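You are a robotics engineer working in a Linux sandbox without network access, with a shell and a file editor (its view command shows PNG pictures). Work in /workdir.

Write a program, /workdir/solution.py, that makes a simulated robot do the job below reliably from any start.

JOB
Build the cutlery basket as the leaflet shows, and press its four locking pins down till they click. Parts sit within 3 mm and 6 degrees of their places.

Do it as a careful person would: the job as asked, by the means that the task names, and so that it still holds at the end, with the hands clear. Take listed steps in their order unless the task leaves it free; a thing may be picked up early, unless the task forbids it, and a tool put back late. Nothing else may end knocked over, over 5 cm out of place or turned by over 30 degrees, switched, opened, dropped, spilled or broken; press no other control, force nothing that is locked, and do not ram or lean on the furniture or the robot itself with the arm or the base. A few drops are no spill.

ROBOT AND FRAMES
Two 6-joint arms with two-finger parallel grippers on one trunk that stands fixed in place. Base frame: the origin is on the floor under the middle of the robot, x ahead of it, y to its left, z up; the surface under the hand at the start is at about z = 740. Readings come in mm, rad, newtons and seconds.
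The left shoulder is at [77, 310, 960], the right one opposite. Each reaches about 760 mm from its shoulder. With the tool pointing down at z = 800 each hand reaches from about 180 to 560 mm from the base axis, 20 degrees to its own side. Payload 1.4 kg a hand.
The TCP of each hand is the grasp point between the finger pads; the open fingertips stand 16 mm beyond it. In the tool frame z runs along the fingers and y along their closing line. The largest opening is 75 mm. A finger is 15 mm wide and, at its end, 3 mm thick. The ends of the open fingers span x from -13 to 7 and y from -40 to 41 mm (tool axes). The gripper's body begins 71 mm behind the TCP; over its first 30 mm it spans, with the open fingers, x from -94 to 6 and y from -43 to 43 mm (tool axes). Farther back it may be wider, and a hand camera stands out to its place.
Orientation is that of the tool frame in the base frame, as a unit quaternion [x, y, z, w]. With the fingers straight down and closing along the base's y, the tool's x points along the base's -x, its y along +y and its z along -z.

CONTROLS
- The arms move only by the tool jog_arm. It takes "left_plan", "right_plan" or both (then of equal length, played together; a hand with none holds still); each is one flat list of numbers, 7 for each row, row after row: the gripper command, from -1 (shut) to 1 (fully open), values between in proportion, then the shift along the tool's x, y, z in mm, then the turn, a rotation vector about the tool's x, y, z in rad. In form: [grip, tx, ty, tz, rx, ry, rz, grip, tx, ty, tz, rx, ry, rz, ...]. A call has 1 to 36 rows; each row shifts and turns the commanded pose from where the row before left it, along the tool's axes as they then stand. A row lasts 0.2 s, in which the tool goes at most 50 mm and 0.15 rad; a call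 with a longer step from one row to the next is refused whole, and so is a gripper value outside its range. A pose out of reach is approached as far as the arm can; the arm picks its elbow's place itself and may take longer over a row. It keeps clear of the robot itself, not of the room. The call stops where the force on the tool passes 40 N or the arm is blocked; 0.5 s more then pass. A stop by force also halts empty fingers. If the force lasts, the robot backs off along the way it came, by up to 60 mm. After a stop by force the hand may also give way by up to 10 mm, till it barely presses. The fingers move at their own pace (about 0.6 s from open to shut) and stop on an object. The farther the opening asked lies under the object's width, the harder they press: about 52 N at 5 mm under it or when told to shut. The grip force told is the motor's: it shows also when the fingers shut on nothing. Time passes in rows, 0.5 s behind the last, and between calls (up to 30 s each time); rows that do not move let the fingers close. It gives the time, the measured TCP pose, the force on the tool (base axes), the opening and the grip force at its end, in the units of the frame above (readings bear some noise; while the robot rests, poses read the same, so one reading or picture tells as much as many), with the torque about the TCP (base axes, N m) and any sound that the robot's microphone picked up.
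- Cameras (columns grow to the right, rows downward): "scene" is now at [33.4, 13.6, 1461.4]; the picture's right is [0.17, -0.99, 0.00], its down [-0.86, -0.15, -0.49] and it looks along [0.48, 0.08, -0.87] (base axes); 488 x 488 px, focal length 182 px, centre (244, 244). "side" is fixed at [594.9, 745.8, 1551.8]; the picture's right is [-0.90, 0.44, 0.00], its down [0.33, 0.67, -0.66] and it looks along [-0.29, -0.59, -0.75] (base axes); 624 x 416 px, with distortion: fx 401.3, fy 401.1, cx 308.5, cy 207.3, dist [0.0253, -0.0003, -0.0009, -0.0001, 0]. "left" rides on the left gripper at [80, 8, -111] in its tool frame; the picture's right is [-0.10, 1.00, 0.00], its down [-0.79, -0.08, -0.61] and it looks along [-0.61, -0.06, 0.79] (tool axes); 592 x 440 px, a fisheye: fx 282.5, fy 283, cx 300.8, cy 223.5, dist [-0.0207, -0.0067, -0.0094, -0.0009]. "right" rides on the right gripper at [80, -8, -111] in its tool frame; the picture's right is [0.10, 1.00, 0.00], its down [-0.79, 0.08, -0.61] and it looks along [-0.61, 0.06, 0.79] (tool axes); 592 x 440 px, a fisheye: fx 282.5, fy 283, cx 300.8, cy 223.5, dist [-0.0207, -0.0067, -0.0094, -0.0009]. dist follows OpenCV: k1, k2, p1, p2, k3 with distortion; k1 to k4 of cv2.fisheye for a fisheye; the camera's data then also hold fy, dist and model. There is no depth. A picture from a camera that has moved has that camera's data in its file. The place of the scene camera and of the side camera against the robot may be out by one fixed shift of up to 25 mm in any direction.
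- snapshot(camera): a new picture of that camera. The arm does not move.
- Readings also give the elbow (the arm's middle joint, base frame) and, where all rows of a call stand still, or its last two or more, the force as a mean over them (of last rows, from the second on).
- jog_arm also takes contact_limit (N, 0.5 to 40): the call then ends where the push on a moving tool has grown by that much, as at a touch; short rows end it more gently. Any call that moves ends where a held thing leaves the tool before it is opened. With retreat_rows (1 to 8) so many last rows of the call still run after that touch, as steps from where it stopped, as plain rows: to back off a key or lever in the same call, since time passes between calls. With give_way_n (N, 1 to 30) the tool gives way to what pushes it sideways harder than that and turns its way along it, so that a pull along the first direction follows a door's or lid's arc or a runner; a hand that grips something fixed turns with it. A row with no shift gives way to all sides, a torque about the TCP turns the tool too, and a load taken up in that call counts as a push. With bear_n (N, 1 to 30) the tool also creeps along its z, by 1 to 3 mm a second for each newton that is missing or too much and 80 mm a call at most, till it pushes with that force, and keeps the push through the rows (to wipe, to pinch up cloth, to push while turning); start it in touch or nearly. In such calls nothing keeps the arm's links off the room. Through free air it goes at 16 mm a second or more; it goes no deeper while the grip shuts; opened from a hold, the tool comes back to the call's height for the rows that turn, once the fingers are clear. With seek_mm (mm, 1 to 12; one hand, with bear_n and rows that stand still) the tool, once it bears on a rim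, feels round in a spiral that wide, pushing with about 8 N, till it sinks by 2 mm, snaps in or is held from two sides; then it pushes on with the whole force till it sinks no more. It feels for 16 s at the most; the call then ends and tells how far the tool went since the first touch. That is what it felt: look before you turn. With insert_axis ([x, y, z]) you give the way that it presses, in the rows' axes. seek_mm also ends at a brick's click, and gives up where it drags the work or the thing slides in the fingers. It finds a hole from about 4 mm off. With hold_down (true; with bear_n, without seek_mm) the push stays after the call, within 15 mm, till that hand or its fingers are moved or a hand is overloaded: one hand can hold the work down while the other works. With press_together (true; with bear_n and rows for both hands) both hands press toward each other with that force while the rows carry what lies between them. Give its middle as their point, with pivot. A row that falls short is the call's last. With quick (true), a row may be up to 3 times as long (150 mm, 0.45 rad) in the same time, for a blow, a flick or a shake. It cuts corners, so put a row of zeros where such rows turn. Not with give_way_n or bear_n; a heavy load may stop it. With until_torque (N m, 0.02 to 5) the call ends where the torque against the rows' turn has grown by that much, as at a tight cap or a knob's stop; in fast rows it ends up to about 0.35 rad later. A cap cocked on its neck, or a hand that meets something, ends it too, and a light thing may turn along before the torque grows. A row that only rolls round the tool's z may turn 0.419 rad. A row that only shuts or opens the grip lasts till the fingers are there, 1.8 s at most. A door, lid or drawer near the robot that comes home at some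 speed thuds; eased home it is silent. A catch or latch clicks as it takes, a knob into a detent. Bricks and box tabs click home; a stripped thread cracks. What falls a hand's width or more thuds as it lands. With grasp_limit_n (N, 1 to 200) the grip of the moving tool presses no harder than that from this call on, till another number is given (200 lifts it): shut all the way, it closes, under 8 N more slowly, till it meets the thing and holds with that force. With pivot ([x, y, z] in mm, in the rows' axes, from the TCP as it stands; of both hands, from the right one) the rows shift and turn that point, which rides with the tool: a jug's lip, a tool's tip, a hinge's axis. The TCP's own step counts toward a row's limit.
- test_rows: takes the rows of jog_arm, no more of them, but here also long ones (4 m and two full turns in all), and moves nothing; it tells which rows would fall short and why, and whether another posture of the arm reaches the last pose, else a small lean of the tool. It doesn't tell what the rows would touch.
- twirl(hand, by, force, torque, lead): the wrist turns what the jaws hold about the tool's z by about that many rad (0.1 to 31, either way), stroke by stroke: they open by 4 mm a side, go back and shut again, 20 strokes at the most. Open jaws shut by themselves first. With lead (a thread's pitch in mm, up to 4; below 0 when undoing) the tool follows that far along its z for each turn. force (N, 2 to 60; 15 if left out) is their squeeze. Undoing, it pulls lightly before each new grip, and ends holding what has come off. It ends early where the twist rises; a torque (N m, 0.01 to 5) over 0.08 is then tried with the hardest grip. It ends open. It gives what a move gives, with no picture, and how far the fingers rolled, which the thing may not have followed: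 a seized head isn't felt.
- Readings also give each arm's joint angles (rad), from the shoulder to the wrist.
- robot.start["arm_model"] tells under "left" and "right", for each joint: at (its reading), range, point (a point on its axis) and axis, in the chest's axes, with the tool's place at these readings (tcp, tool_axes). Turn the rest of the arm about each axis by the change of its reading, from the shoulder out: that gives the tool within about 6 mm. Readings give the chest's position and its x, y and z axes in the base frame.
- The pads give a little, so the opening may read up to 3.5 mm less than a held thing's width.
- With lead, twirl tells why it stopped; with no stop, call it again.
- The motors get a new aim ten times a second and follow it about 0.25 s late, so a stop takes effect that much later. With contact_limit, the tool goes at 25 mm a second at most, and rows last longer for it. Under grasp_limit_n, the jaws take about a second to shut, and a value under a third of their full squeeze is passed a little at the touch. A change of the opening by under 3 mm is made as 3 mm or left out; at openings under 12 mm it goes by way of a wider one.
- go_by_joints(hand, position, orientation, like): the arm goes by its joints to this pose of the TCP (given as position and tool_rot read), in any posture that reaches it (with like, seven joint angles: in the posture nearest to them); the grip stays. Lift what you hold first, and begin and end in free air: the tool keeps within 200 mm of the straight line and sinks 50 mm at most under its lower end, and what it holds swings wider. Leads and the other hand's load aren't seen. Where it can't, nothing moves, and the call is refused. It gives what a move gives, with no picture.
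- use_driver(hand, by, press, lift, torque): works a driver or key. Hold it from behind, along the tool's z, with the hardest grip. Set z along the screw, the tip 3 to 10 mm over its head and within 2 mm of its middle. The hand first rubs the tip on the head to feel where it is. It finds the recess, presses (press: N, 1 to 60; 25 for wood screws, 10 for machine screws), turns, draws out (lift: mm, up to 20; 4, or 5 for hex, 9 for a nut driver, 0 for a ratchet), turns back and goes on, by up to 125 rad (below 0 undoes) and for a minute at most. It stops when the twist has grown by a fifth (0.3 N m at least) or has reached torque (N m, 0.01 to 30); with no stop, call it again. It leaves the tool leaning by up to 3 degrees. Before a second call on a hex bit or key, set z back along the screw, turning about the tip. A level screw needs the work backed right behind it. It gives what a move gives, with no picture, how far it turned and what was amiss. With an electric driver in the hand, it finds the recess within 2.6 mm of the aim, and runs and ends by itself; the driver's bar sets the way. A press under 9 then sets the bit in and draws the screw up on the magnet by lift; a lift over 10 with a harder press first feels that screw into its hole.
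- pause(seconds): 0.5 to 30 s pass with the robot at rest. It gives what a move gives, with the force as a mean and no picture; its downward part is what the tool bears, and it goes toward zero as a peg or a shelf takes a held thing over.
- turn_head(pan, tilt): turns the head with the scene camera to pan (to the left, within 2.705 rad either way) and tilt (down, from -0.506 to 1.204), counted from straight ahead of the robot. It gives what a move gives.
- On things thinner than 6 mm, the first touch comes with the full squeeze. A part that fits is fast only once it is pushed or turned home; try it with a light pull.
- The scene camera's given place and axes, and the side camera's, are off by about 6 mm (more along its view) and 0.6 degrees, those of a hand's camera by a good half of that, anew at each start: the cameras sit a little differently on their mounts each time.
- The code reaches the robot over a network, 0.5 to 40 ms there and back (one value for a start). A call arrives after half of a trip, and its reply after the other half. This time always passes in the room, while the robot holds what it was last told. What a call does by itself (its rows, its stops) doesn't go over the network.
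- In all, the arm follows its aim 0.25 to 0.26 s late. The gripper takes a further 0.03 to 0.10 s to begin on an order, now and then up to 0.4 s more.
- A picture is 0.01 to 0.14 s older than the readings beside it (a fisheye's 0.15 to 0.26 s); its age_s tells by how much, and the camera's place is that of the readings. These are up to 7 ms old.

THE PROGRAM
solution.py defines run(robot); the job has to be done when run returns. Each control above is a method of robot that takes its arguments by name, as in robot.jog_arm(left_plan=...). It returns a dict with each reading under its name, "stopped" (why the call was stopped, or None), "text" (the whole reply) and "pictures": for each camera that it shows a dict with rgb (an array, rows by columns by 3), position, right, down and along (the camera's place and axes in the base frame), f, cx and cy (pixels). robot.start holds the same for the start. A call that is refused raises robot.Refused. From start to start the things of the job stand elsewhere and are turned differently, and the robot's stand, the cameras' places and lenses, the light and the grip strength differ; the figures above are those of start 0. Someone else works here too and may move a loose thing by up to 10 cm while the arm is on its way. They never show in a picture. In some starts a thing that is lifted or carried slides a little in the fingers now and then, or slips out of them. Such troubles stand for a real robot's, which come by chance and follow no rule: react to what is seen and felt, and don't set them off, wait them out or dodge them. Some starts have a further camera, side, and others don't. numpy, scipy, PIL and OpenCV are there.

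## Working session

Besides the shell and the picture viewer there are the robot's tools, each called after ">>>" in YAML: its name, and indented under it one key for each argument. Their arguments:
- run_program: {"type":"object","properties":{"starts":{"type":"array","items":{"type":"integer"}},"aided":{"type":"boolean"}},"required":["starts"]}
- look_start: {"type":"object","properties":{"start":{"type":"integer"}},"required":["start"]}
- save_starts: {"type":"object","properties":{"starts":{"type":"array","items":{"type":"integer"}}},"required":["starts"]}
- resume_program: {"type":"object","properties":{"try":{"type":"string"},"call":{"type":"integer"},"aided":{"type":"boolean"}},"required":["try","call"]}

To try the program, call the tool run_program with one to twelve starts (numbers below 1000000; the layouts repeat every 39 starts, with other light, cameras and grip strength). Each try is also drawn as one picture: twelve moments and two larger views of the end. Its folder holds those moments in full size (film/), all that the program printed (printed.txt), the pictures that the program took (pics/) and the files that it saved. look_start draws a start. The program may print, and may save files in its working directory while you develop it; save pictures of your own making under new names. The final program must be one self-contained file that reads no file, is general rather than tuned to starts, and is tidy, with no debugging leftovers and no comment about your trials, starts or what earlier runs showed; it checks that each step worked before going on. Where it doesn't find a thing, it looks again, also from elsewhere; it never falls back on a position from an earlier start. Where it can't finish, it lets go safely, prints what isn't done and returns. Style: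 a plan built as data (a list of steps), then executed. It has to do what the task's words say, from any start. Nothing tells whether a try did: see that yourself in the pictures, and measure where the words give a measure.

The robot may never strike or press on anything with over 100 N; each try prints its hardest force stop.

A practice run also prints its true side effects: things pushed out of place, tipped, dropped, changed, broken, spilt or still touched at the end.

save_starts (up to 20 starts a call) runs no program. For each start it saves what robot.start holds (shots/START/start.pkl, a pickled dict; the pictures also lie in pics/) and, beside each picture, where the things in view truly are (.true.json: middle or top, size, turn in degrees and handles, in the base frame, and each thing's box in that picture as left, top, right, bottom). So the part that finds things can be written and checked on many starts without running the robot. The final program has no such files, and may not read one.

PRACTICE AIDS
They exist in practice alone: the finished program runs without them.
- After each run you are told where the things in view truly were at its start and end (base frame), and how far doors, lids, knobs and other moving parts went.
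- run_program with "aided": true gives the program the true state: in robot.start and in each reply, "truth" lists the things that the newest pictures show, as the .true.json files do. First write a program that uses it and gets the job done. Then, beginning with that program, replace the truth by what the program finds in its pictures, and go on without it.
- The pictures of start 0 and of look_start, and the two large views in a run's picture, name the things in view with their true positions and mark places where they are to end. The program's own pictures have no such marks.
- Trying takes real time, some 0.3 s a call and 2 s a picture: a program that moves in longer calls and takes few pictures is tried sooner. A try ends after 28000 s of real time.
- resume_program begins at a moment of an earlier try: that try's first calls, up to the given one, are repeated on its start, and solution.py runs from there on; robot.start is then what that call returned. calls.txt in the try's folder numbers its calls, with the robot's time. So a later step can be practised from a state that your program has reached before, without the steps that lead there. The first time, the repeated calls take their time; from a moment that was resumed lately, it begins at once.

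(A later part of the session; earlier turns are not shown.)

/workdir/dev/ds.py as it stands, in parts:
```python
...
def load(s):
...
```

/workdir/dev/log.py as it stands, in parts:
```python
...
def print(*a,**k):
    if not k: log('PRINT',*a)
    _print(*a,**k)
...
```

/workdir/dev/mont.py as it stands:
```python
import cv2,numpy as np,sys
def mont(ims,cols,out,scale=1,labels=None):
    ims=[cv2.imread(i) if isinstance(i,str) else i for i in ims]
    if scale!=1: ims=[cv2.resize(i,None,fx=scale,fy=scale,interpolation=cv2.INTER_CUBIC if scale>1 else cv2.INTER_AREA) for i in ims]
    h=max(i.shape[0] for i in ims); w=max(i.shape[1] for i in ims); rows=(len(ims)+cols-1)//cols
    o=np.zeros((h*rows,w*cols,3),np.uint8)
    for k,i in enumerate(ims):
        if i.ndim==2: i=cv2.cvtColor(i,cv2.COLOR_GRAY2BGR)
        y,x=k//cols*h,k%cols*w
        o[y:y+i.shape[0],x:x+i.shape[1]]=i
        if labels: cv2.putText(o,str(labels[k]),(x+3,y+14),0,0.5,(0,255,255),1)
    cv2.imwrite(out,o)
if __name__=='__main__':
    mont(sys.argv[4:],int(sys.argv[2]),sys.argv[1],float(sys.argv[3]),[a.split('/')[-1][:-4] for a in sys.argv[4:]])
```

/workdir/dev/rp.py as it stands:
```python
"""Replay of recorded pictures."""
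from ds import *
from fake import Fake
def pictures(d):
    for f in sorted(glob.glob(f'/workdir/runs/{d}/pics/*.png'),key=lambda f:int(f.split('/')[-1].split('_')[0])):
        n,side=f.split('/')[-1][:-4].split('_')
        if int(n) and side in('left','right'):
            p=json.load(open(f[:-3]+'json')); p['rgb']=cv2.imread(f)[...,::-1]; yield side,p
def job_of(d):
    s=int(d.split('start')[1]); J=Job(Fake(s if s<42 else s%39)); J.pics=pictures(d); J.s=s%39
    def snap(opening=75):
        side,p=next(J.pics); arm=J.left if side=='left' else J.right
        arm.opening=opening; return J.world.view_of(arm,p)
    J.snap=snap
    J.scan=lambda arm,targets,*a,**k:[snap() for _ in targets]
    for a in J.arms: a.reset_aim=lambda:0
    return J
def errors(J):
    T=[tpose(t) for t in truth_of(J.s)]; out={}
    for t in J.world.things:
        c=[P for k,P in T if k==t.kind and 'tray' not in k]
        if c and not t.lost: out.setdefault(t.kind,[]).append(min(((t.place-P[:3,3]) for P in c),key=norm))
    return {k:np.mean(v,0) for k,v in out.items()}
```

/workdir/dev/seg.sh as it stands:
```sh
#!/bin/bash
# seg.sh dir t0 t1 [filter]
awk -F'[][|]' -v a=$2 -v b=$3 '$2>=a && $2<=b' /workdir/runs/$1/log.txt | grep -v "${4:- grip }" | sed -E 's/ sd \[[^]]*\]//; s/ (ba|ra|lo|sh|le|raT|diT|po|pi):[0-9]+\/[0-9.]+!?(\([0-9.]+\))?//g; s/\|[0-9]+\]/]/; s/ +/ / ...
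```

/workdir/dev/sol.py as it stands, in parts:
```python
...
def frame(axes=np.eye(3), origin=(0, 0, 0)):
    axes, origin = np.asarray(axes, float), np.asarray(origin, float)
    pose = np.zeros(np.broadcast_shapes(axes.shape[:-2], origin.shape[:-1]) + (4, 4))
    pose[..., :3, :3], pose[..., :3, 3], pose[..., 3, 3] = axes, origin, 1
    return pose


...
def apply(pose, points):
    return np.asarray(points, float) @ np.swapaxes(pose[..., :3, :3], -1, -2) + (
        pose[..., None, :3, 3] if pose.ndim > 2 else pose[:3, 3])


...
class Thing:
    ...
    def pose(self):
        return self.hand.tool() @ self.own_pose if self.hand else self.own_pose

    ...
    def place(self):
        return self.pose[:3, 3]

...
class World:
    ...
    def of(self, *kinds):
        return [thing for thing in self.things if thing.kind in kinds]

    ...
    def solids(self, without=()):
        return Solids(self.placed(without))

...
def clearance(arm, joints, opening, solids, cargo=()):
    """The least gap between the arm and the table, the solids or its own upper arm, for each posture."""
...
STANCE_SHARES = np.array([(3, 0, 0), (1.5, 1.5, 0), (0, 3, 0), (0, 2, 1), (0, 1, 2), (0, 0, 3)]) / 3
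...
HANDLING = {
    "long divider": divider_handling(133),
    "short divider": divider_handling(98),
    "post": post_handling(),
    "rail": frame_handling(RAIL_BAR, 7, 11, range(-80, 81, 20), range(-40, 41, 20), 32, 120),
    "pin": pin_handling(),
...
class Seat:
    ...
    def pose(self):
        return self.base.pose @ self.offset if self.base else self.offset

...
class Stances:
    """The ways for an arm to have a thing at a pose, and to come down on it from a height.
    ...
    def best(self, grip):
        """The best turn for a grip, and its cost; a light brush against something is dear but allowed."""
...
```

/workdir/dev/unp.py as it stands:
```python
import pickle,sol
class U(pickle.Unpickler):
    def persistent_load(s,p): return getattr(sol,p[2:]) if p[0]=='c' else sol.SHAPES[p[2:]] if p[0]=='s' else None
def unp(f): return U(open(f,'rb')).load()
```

```bash
cd /workdir/dev; cat t26.py; cat ../tr2.py | head -30; cd ..; python3 tr2.py 9 4 5 12 14 20 34 37; ls shots/9/pics
```

```text
from sol import *
import sys
from unp import unp
np.set_printoptions(precision=2,suppress=True,linewidth=200)
for f in sys.argv[1:]:
    J=unp('/workdir/runs/'+f); w=J.world; arm=J.right
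    p=max(w.of('post'),key=lambda t:t.place[0]); print(f,p.place,p.pose[:3,2],'tray',J.rail_tray.place,'err',arm.errors[12:15], arm.terms@arm.errors)
    G=[(z,t,r) for z in (0,10,16,22) for t in range(-120,121,5) for r in (2,8,12,15)]
    grips=np.array([pinch((0,0,z),t*DEG,r) for z,t,r in G]); turns=np.vstack([spins(48),spins(48)@turned(np.pi*X)])
    P=p.pose@turns@grips[:,None]
    q,m=arm.joints_for(P); ok=(m>0.03)
    idx=np.argwhere(ok); sol=w.solids(w.hands).near(p.place,400)
    gaps=np.concatenate([clearance(arm,q[ok][i:i+500],32,sol) for i in range(0,ok.sum(),500)])
    qq=q[ok]; slack=516*(np.cos((.4-.24)/2)-np.cos((qq[:,2]-.24)/2))
    for lo,hi in ((0,5),(5,10),(10,15),(15,25),(25,99)):
        sel=np.flatnonzero((slack>=lo)&(slack<hi)); sel=sel[np.argsort(-gaps[sel])][:3]
        for i in sel:
            g,t=idx[i]; near={th.kind:clearance(arm,qq[i],32,Solids([(th.shape,th.pose)])).round(1) for th in w.things[::-1]}; k=min(near,key=near.get)
            print('  slack',round(slack[i]),'gap',gaps[i].round(1),k,G[g],'z',P[g,t][:3,2],'y',P[g,t][:3,1],'q',qq[i])
import json,glob,sys
import numpy as np
for s in (map(int,sys.argv[1:]) if sys.argv[1:] else range(39)):
    th={}
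    for f in glob.glob(f'shots/{s}/pics/*.true.json'):
        for t in json.load(open(f))['things']:
            th[(t['name'],tuple(t['centre']))]=t
    T=list(th.values())
    g=lambda n:[t for t in T if t['name']==n]
    b=g('cutlery basket')[0]; r=g('top rail')[0]; d=sorted(g('short divider'),key=lambda t:t['centre'][1]); L=g('long divider')
    print(s,'B',b['centre'][:2],b['yaw'],'R',r['centre'],r['yaw'],'D',d[0]['centre'][:2],d[0]['yaw'],len(d),len(L),len(g('locking pin')),'cams',len(glob.glob(f'shots/{s}/pics/*.png')))
    a=np.radians(r['yaw']); R=np.array([[np.cos(a),np.sin(a)],[-np.sin(a),np.cos(a)]])
    print('      ',[ (tuple(int(v) for v in R@(np.array(t['centre'][:2])-r['centre'][:2])),int(t['centre'][2]),t['tilt']) for t in g('corner post')], [t['tilt'] for t in g('locking pin')])
9 B [601.0, -28.0] -96.0 R [535.0, -340.0, 751.0] 0.0 D [523.0, 286.0] -3.0 3 2 4 cams 4
       [((-126, -25), 772, 121), ((-79, 79), 765, 116), ((-117, 96), 769, 90), ((201, 116), 766, 52)] [2, 2, 2, 2]
4 B [386.0, 82.0] -175.0 R [441.0, -246.0, 751.0] 5.0 D [437.0, 369.0] -2.0 3 2 4 cams 4
       [((-74, 26), 784, 0), ((-60, 163), 751, 90), ((160, 174), 751, 90), ((129, 171), 751, 90)] [2, 2, 2, 2]
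5 B [358.0, 14.0] -171.0 R [335.0, -290.0, 751.0] 0.0 D [345.0, 322.0] 8.0 3 2 4 cams 4
       [((-75, 27), 784, 0), ((26, 166), 751, 90), ((-28, -77), 764, 114), ((156, 145), 775, 0)] [2, 2, 2, 2]
12 B [407.0, 78.0] -87.0 R [381.0, -238.0, 751.0] -1.0 D [378.0, 398.0] -1.0 3 2 4 cams 4
       [((-75, 27), 784, 0), ((-25, 27), 784, 0), ((202, -66), 751, 90), ((202, 131), 763, 59)] [2, 2, 2, 2]
14 B [387.0, -67.0] 3.0 R [378.0, -395.0, 751.0] 6.0 D [369.0, 249.0] 2.0 3 2 4 cams 4
       [((-74, 26), 784, 0), ((2, 152), 751, 90), ((25, 27), 784, 0), ((203, 97), 763, 60)] [2, 2, 2, 2]
20 B [404.0, -81.0] -95.0 R [323.0, -386.0, 751.0] -2.0 D [353.0, 267.0] 4.0 3 2 4 cams 4
       [((-75, 26), 784, 0), ((-25, 27), 784, 0), ((213, 6), 751, 90), ((182, 101), 775, 0)] [3, 2, 2, 2]
34 B [491.0, -58.0] -93.0 R [493.0, -379.0, 751.0] 1.0 D [482.0, 256.0] -5.0 3 2 4 cams 4
       [((-74, 26), 784, 0), ((-126, 118), 755, 90), ((25, 27), 784, 0), ((204, 74), 759, 67)] [2, 2, 2, 2]
37 B [498.0, -62.0] -82.0 R [485.0, -390.0, 751.0] 0.0 D [489.0, 259.0] -6.0 3 2 4 cams 4
       [((-75, 27), 784, 0), ((-92, 60), 759, 101), ((175, 142), 775, 0), ((71, 157), 751, 90)] [2, 2, 2, 2]
000_left.json
000_left.png
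000_left.true.json
000_right.json
000_right.png
000_right.true.json
000_scene.json
000_scene.png
000_scene.true.json
000_side.json
000_side.png
000_side.true.json
```

```bash
cd /workdir/dev; ls ../runs/020_start9/*.pkl ../runs/020_start48/*.pkl | head -3; python3 t26.py 020_start9/job404.pkl 020_start48/job444.pkl | cut -c1-190; cd ../runs/020_start9; grep -E "^\[(8[0-6][0-9])\|.* v[0-9]" log.txt | cut -c1-20 | tr '\n' ' '
```

```text
../runs/020_start48/job353.pkl
../runs/020_start48/job444.pkl
../runs/020_start48/job468.pkl
020_start9/job404.pkl [ 741.49 -228.83  767.06] [0.78 0.   0.63] tray [ 539.77 -345.28  740.15] err [-5.53  2.62  1.85] [ 3.62  4.99  4.1  -0.01 -0.07  0.02]
  slack 1 gap 4.6 rail (16, 85, 15) z [ 0.69  0.12 -0.72] y [-0.08  0.99  0.09] q [0.08 1.45 0.46 0.51 1.46 0.11]
  slack 4 gap 3.2 rail (16, -105, 15) z [ 0.8  -0.14 -0.58] y [ 0.09  0.99 -0.11] q [0.16 1.42 0.54 0.3  1.8  0.1 ]
  slack 5 gap 2.3 rail (0, 80, 15) z [ 0.75 -0.01 -0.66] y [ 0.01  1.   -0.01] q [0.12 1.4  0.56 0.37 1.63 0.12]
  slack 7 gap 2.1 rail (10, 80, 15) z [ 0.75 -0.14 -0.65] y [ 0.09  0.99 -0.11] q [0.16 1.39 0.62 0.35 1.79 0.13]
  slack 7 gap 0.6 rail (0, 80, 15) z [ 0.75  0.12 -0.65] y [-0.08  0.99  0.09] q [0.08 1.38 0.6  0.34 1.47 0.11]
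  slack 7 gap 0.6 rail (0, -100, 15) z [ 0.75  0.12 -0.65] y [-0.08  0.99  0.09] q [0.08 1.38 0.6  0.34 1.47 0.11]
  slack 12 gap -0.8 rail (16, 80, 15) z [ 0.75 -0.14 -0.65] y [ 0.09  0.99 -0.11] q [0.16 1.35 0.7  0.3  1.79 0.13]
  slack 10 gap -3.2 rail tray (10, -105, 15) z [ 0.76  0.36 -0.54] y [-0.23  0.93  0.29] q [-0.    1.39  0.67  0.16  1.16  0.14]
  slack 11 gap -3.5 rail (16, -105, 15) z [ 0.8   0.12 -0.58] y [-0.08  0.99  0.09] q [0.08 1.35 0.68 0.2  1.48 0.12]
  slack 17 gap -4.0 rail tray (22, 80, 15) z [ 0.75 -0.14 -0.65] y [ 0.09  0.99 -0.11] q [0.16 1.33 0.77 0.25 1.79 0.13]
  slack 16 gap -4.7 rail (0, 75, 15) z [ 0.8  -0.14 -0.58] y [ 0.09  0.99 -0.11] q [0.16 1.33 0.77 0.16 1.8  0.1 ]
  slack 16 gap -4.7 rail (0, -105, 15) z [ 0.8  -0.14 -0.58] y [ 0.09  0.99 -0.11] q [0.16 1.33 0.77 0.16 1.8  0.1 ]
  slack 28 gap -12.8 rail tray (16, 75, 15) z [ 0.8  -0.14 -0.58] y [ 0.09  0.99 -0.11] q [0.16 1.28 0.92 0.06 1.8  0.11]
  slack 25 gap -13.3 rail tray (10, 75, 15) z [ 0.76  0.36 -0.54] y [-0.23  0.93  0.29] q [-0.    1.31  0.89  0.03  1.16  0.14]
  slack 26 gap -14.0 rail tray (16, 75, 12) z [ 0.8  -0.14 -0.58] y [ 0.09  0.99 -0.11] q [0.16 1.29 0.9  0.07 1.8  0.11]
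020_start48/job444.pkl [ 769.7  -209.48  771.47] [0.55 0.05 0.84] tray [ 540.18 -344.57  740.32] err [-4.75  2.64  2.16] [ 4.65  4.77  0.78  0.   -0.07  0.03]
  slack 2 gap -8.6 rail (22, -95, 15) z [ 0.88  0.06 -0.47] y [-0.07  1.   -0.02] q [0.13 1.47 0.48 0.16 1.59 0.06]
  slack 2 gap -10.3 rail tray (16, -95, 15) z [ 0.88 -0.07 -0.47] y [ 0.04  1.   -0.09] q [0.17 1.49 0.47 0.16 1.76 0.07]
  slack 2 gap -12.5 rail (22, -95, 15) z [ 0.86  0.19 -0.47] y [-0.18  0.98  0.06] q [0.09 1.48 0.48 0.16 1.43 0.05]
  slack 5 gap -12.8 rail (16, -95, 15) z [ 0.88  0.06 -0.47] y [-0.07  1.   -0.02] q [0.13 1.44 0.57 0.1  1.59 0.06]
  slack 8 gap -16.5 rail (10, -95, 15) z [ 0.88  0.06 -0.47] y [-0.07  1.   -0.02] q [0.13 1.42 0.64 0.06 1.59 0.06]
  slack 7 gap -17.0 rail tray (16, -100, 15) z [ 0.91 -0.2  -0.37] y [ 0.15  0.98 -0.16] q [ 0.21  1.47  0.6  -0.03  1.93  0.04]
  slack 15 gap -17.6 rail (22, -100, 15) z [ 0.92  0.06 -0.4 ] y [-0.07  1.   -0.02] q [ 0.13  1.38  0.74 -0.1   1.6   0.05]
  slack 12 gap -17.6 rail (22, -100, 12) z [ 0.92  0.06 -0.4 ] y [-0.07  1.   -0.02] q [ 0.13  1.41  0.7  -0.08  1.6   0.05]
  slack 15 gap -18.3 rail tray (16, -100, 12) z [ 0.92  0.06 -0.4 ] y [-0.07  1.   -0.02] q [ 0.13  1.39  0.74 -0.11  1.6   0.05]
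  slack 17 gap -18.2 rail (16, -100, 15) z [ 0.92  0.06 -0.4 ] y [-0.07  1.   -0.02] q [ 0.13  1.37  0.79 -0.13  1.6   0.05]
  slack 20 gap -22.1 rail tray (10, -100, 15) z [ 0.92  0.06 -0.4 ] y [-0.07  1.   -0.02] q [ 0.13  1.36  0.83 -0.16  1.6   0.05]
  slack 18 gap -23.3 rail tray (10, -100, 12) z [ 0.92  0.06 -0.4 ] y [-0.07  1.   -0.02] q [ 0.13  1.38  0.79 -0.15  1.6   0.05]
  slack 27 gap -28.1 rail tray (16, -105, 15) z [ 0.93  0.19 -0.31] y [-0.18  0.98  0.06] q [ 0.09  1.35  0.91 -0.33  1.43  0.07]
  slack 27 gap -29.0 rail tray (16, -105, 15) z [ 0.95  0.06 -0.31] y [-0.07  1.   -0.02] q [ 0.13  1.35  0.91 -0.33  1.6   0.05]
  slack 25 gap -29.5 rail tray (0, -100, 15) z [ 0.92  0.06 -0.4 ] y [-0.07  1.   -0.02] q [ 0.13  1.35  0.89 -0.21  1.6   0.05]
[814|411]   v149 r p [817|413]   v150 r s [821|415]   v151 r p [824|417]   v152 r p [826|419]   v153 r p [829|421]   v154 r p [832|423]   v155 r p [846|426]   v156 r l [848|428]   v157 r p [857|430]   v158 r p [860|432]   v159 r l 
```

```bash
cd /workdir/dev; cat > t29.py <<'E'
from unp import *; from sol import *
import sys,time
np.set_printoptions(precision=2,suppress=True,linewidth=200)
for f in sys.argv[1:]:
    J=unp('/workdir/runs/'+f); w=J.world; arm=J.right; way=HANDLING['post']
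    p=max(w.of('post'),key=lambda t:t.place[0]); p.lost=False; print(f,p.place,p.pose[:3,2],p.misses.__len__())
    S=Stances(arm,p.pose,way.turns,way.grips,way.gaps,50,w.solids(w.hands))
    ok=np.flatnonzero(S.costs.min(1)<np.inf); print(len(ok),'reachable')
    R=[]
    for g in ok:
        t=S.costs[g].argmin()
        for t in np.flatnonzero(S.costs[g]<np.inf):
            R.append((clearance(arm,STANCE_SHARES@S.joints[g,t],S.gaps[g],S.solids),g,t))
    for c,g,t in sorted(R,key=lambda r:-r[0].min())[:5]: print('  ',c,way.grips[g][:3,3],way.gaps[g],S.poses[g,t][:3,2],S.joints[g,t][:,2],S.best(g))
E
python3 t29.py 020_start9/job404.pkl 020_start9/job432.pkl 020_start9/job491.pkl 020_start48/job468.pkl | cut -c1-200
```

```text
020_start9/job404.pkl [ 741.49 -228.83  767.06] [0.78 0.   0.63] 0
21 reachable
   [-5.91  3.02  7.39 12.64 18.74 25.37] [11.3   0.   15.04] 28 [ 0.75 -0.01 -0.66] [0.67 0.67 0.63] (None, inf)
   [-5.91  4.93  8.94 13.89 19.77 26.23] [11.3   0.   15.04] 32 [ 0.75 -0.01 -0.66] [0.67 0.67 0.63] (None, inf)
   [-5.91  5.03 13.06 17.36 22.68 28.7 ] [11.3   0.   15.04] 42 [ 0.75 -0.01 -0.66] [0.67 0.67 0.63] (None, inf)
   [-7.4   2.97  7.25 12.38 18.38 24.93] [11.3   0.   15.04] 28 [ 0.73  0.24 -0.63] [0.69 0.67 0.63] (None, inf)
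   [-7.4   3.07  8.8  13.64 19.41 25.79] [11.3   0.   15.04] 32 [ 0.73  0.24 -0.63] [0.69 0.67 0.63] (None, inf)
020_start9/job432.pkl [ 745.23 -229.1   760.77] [0.79 0.04 0.62] 0
9 reachable
   [-10.27   0.72   7.51  12.84  19.03  25.74] [11.3   0.   15.04] 28 [ 0.75  0.01 -0.67] [0.56 0.56 0.52] (None, inf)
   [-10.27   0.72   9.05  14.08  20.04  26.58] [11.3   0.   15.04] 32 [ 0.75  0.01 -0.67] [0.56 0.56 0.52] (None, inf)
   [-10.27   0.72  11.72  17.53  22.93  29.03] [11.3   0.   15.04] 42 [ 0.75  0.01 -0.67] [0.56 0.56 0.52] (None, inf)
   [-13.98  -2.99   7.51  12.85  19.04  25.74] [11.3   0.   21.04] 28 [ 0.75  0.01 -0.67] [0.66 0.66 0.63] (None, inf)
   [-13.98  -2.99   8.01  14.09  20.05  26.58] [11.3   0.   21.04] 32 [ 0.75  0.01 -0.67] [0.66 0.66 0.63] (None, inf)
020_start9/job491.pkl [ 744.92 -228.77  760.2 ] [0.79 0.01 0.61] 0
12 reachable
   [-9.18  1.82  7.61 13.01 19.26 26.04] [11.3   0.   15.04] 28 [ 0.74 -0.   -0.67] [0.54 0.54 0.5 ] (None, inf)
   [-9.18  1.82  9.14 14.24 20.27 26.87] [11.3   0.   15.04] 32 [ 0.74 -0.   -0.67] [0.54 0.54 0.5 ] (None, inf)
   [-9.18  1.82 12.81 17.67 23.14 29.31] [11.3   0.   15.04] 42 [ 0.74 -0.   -0.67] [0.54 0.54 0.5 ] (None, inf)
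   [-11.18  -1.81   7.48  12.77  18.93  25.61] [11.3   0.   21.04] 28 [ 0.72  0.25 -0.65] [0.64 0.64 0.6 ] (None, inf)
   [-11.18  -1.81   8.48  14.02  19.94  26.46] [11.3   0.   21.04] 32 [ 0.72  0.25 -0.65] [0.64 0.64 0.6 ] (None, inf)
020_start48/job468.pkl [ 744.25 -229.4   764.36] [ 0.84 -0.04  0.54] 0
18 reachable
   [-5.12  3.01  7.82 13.61 20.3  27.51] [10.81  0.   16.  ] 28 [ 0.74 -0.01 -0.67] [0.56 0.55 0.51] (None, inf)
   [-5.12  4.92  9.33 14.81 21.27 28.32] [10.81  0.   16.  ] 32 [ 0.74 -0.01 -0.67] [0.56 0.55 0.51] (None, inf)
   [-5.12  5.62 13.4  18.18 24.07 30.67] [10.81  0.   16.  ] 42 [ 0.74 -0.01 -0.67] [0.56 0.55 0.51] (None, inf)
   [-8.22  2.43  7.82 13.62 20.3  27.51] [10.81  0.   22.  ] 28 [ 0.74 -0.01 -0.67] [0.66 0.66 0.63] (None, inf)
   [-8.22  2.43  9.33 14.82 21.28 28.32] [10.81  0.   22.  ] 32 [ 0.74 -0.01 -0.67] [0.66 0.66 0.63] (None, inf)
```

```bash
cd /workdir/dev; cat > t30.py <<'E'
from rp import *
from unp import unp
# picture 'side' of a start with the gripper model drawn in
import json
for s,out in ((9,'/tmp/a.png'),):
    ims=[]
    for s in (9,3,12,20):
        d=f'/workdir/shots/{s}/pics/'
        try: p=json.load(open(d+'000_side.json'))
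        except: continue
        im=cv2.imread(d+'000_side.png'); st=pickle.load(open(f'/workdir/shots/{s}/start.pkl','rb'))
        R=np.transpose([p['right'],p['down'],p['along']]); 
        T=frame(Rotation.from_quat(st['left_tool_rot']).as_matrix(),st['left_position'])
        c=(apply(T,[(40,9,-110)])-p['position'])@R; u=c[0,:2]/c[0,2]*p['f']+(p['cx'],p['cy']); x,y=u.astype(int)
        ims.append(cv2.resize(cv2.getRectSubPix(im,(110,110),(float(x),float(y))),None,fx=4,fy=4,interpolation=cv2.INTER_CUBIC))
    cv2.imwrite('/tmp/m.png',np.hstack(ims))
E
python3 t30.py; ls ../runs/020_start25/film | head -3; grep -E "v2[01][0-9] [lr]" ../runs/020_start25/log.txt | cut -c1-22 | tr '\n' ' '; cd ../runs/020_start25; python3 ../../dev/mont.py /tmp/m2.png 3 0.9 v196.jpg v198.jpg v206.jpg v208.jpg v214.jpg v216.jpg
```

```text
00_0s.png
01_58s.png
02_101s.png
[987|544]   v200 l ba: [992|548]   v201 r ba: [992|549]   v202 l ba: [1000|556]   v203 l ba [1000|557]   v204 r ba [1012|560]   v205 r ra [1015|562]   v206 r pi [1017|564]   v207 r pi [1029|569]   v208 r ba [1035|571]   v209 l ba [1038|573]   v210 r ba [1038|574]   v211 l ba [1041|576]   v212 r ba [1041|577]   v213 l ba [1044|579]   v214 r ba [1044|580]   v215 l ba [1049|583]   v216 r ba [1049|584]   v217 l ba [1053|588]   v218 r ba [1053|589]   v219 l ba 
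```

View /tmp/m2.png

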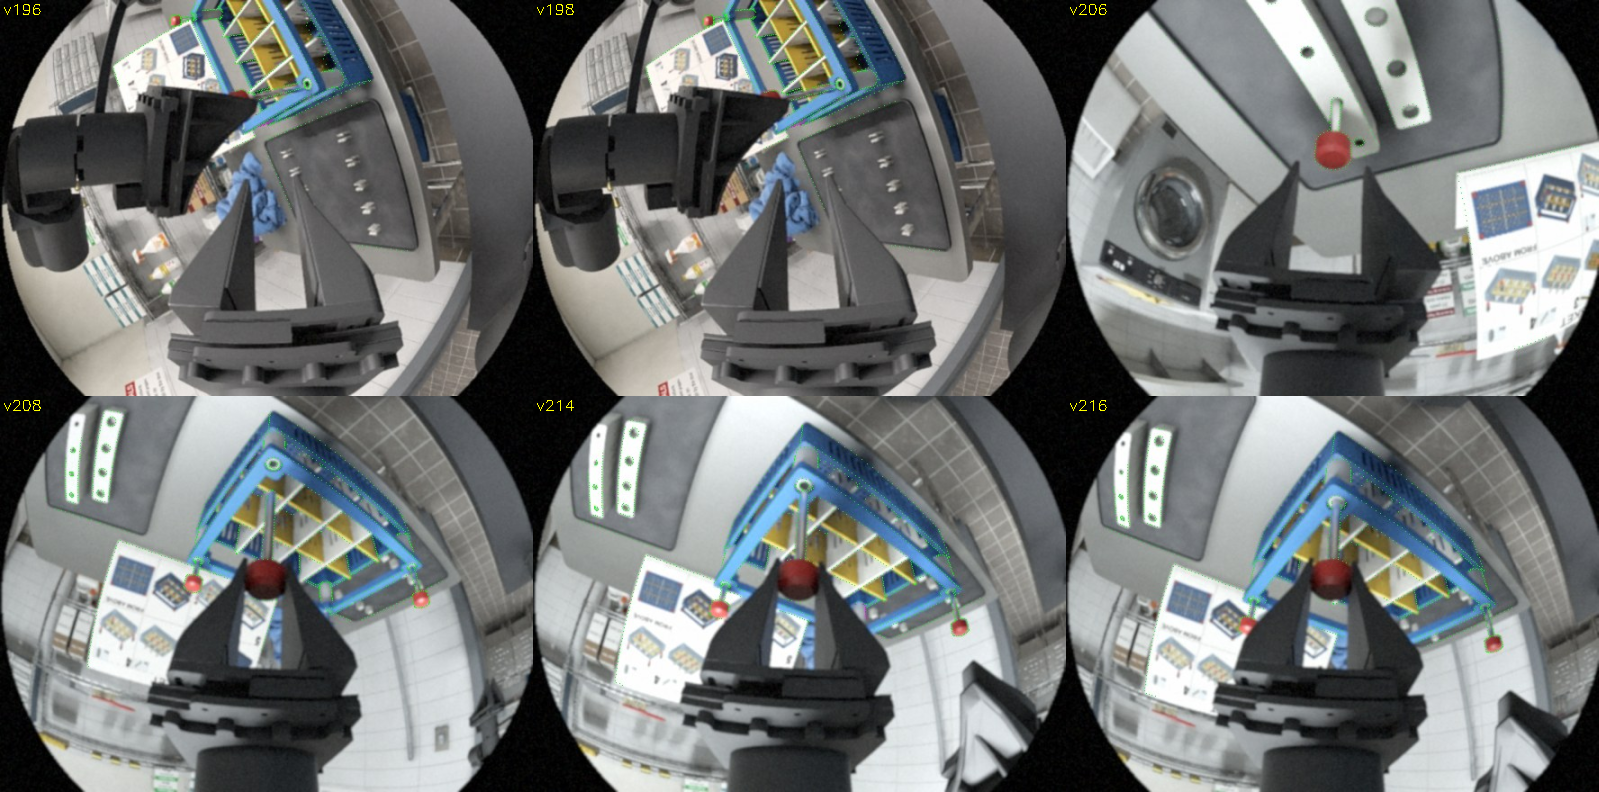

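```bash
cd /workdir; grep -E "^ *54[34]\b" runs/020_start9/calls.txt | cut -c1-900; dev/seg.sh 020_start48 700 735 | grep -v "stops so"; dev/seg.sh 020_start27 540 560 | grep -v "stops so"; grep -E "^ *35[23]\b" runs/020_start48/calls.txt | cut -c1-700;  grep -E "^ *29[89]\b" runs/020_start27/calls.txt | cut -c1-700
```

```text
543 1182.8 s snapshot
544 1203.7 s jog_arm
[701] run 8 [-0.8 -0. -5.9] 
[703] push 3 [551.7 92.1 808.7] F [-2.6 -2.6 6.7]
[703] v125 r po*:47/0.77 rel [0.9 -1.3 11.8] in [10.4 -0.1 12.1] t-e [-1.9 -0.7 -1.1] tilt 176
[703] v126 l po*:34/0.86 rel [0.8 -1.3 11.9] in [10.5 -0.1 12.] t-e [-1.7 -0.4 -1.2] tilt 176
[705] v127 l po*:38/0.86(2.7) rel [-3. 2.8 18.4] in [12.3 -0.1 13.] t-e [-1.1 0.3 -1.6] tilt 178
[708] run 0 [-0.1 0.7 2.3] 
[708] v128 r po*:55/0.65 rel [0.3 -2. 24.1] in [11.8 -0. 13.2] t-e [-1.7 -0.5 0.5] tilt 179
[710] run 0 [-1.1 -0.8 -1.3] 
[710] v129 r po*:55/0.62 rel [1.5 -2. 20.3] in [11.6 -0. 13.2] t-e [-1.7 -0.8 0.4] tilt 179
[713] run 0 [0.7 -0.3 0.2] 
[713] v130 r po*:55/0.59 rel [1. -0.5 19.3] in [11.6 -0. 13.2] t-e [-1.3 -0.2 0.3] tilt 179
[717] run 8 [-0.1 0.8 -0.] 
[719] push 3 [550.6 91.5 796.3] F [-0.2 0.1 3.1]
[719] v131 r po*:32/0.73 rel [0.1 -0.3 -1.4] in [11.8 -0. 13.1] t-e [-1.2 -0.4 1.1] tilt 179
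[719] v132 l po*:15/0.95 rel [-0.6 0.2 -1.4] in [12.2 -0. 12.6] t-e [-0.7 0.2 1.1] tilt 179
[720] push 3 [550.3 91.5 796.6] F [0.3 0.4 4.5]
[724] TEXT stopped in row 7 (right hand): the arm was blocked; the commanded pose is now the measured one
[724] PRINT Setback: the right arm was stopped in row 7 (right hand): the arm was blocked; the commanded pose is now the measured one
[728] FIT post seat [550.3 92.7 834.1] basket
[733] v133 r po*:56/0.73 rel [-6. 7.1 25.2] in [11. -0.1 11.6] t-e [-0.9 0.6 -1.4] tilt 178
[735] run 0 [0.8 1.2 -0.3] 
[735] v134 r po*:56/0.77 rel [0.8 2.5 27.] in [10.9 -0.1 11.6] t-e [-0.6 1.5 -1.3] tilt 177
[542] run 0 [-0.5 -0.1 0.9] 
[542] v106 r po*:51/0.66 rel [0.9 -0.1 25.3] in [10.9 -0. 9.3] t-e [-0.1 -0.6 -0.8] tilt 5
[546] v107 l po*:31/0.72 rel [-0.2 0.6 24.3] in [10.4 -0.1 9.6] t-e [-0.9 -0.9 -0.8] tilt 5
[550] run 8 [0.2 0.1 -0.2] 
[551] push 3 [500.2 146.2 798.7] F [-2.2 -0.3 5.8]
[551] v108 r po*:32/0.78 rel [0.8 -0.1 0.6] in [10.5 -0.1 9.9] t-e [-1.2 -2.3 -1.1] tilt 4
[551] v109 l po*:19/0.90 rel [1.3 -0.5 0.9] in [10.5 -0.1 9.7] t-e [-0.7 -1.8 -1.3] tilt 4
[552] push 3 [501.3 146.9 799.5] F [-0.3 -1.7 4.6]
[556] TEXT stopped in row 7 (right hand): the arm was blocked; the commanded pose is now the measured one
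[556] PRINT Setback: the right arm was stopped in row 7 (right hand): the arm was blocked; the commanded pose is now the measured one
[560] FIT post seat [501.9 148.1 834.5] basket
352 721.2 s jog_arm
353 723.6 s jog_arm
298 553.6 s jog_arm
299 556.0 s jog_arm
```

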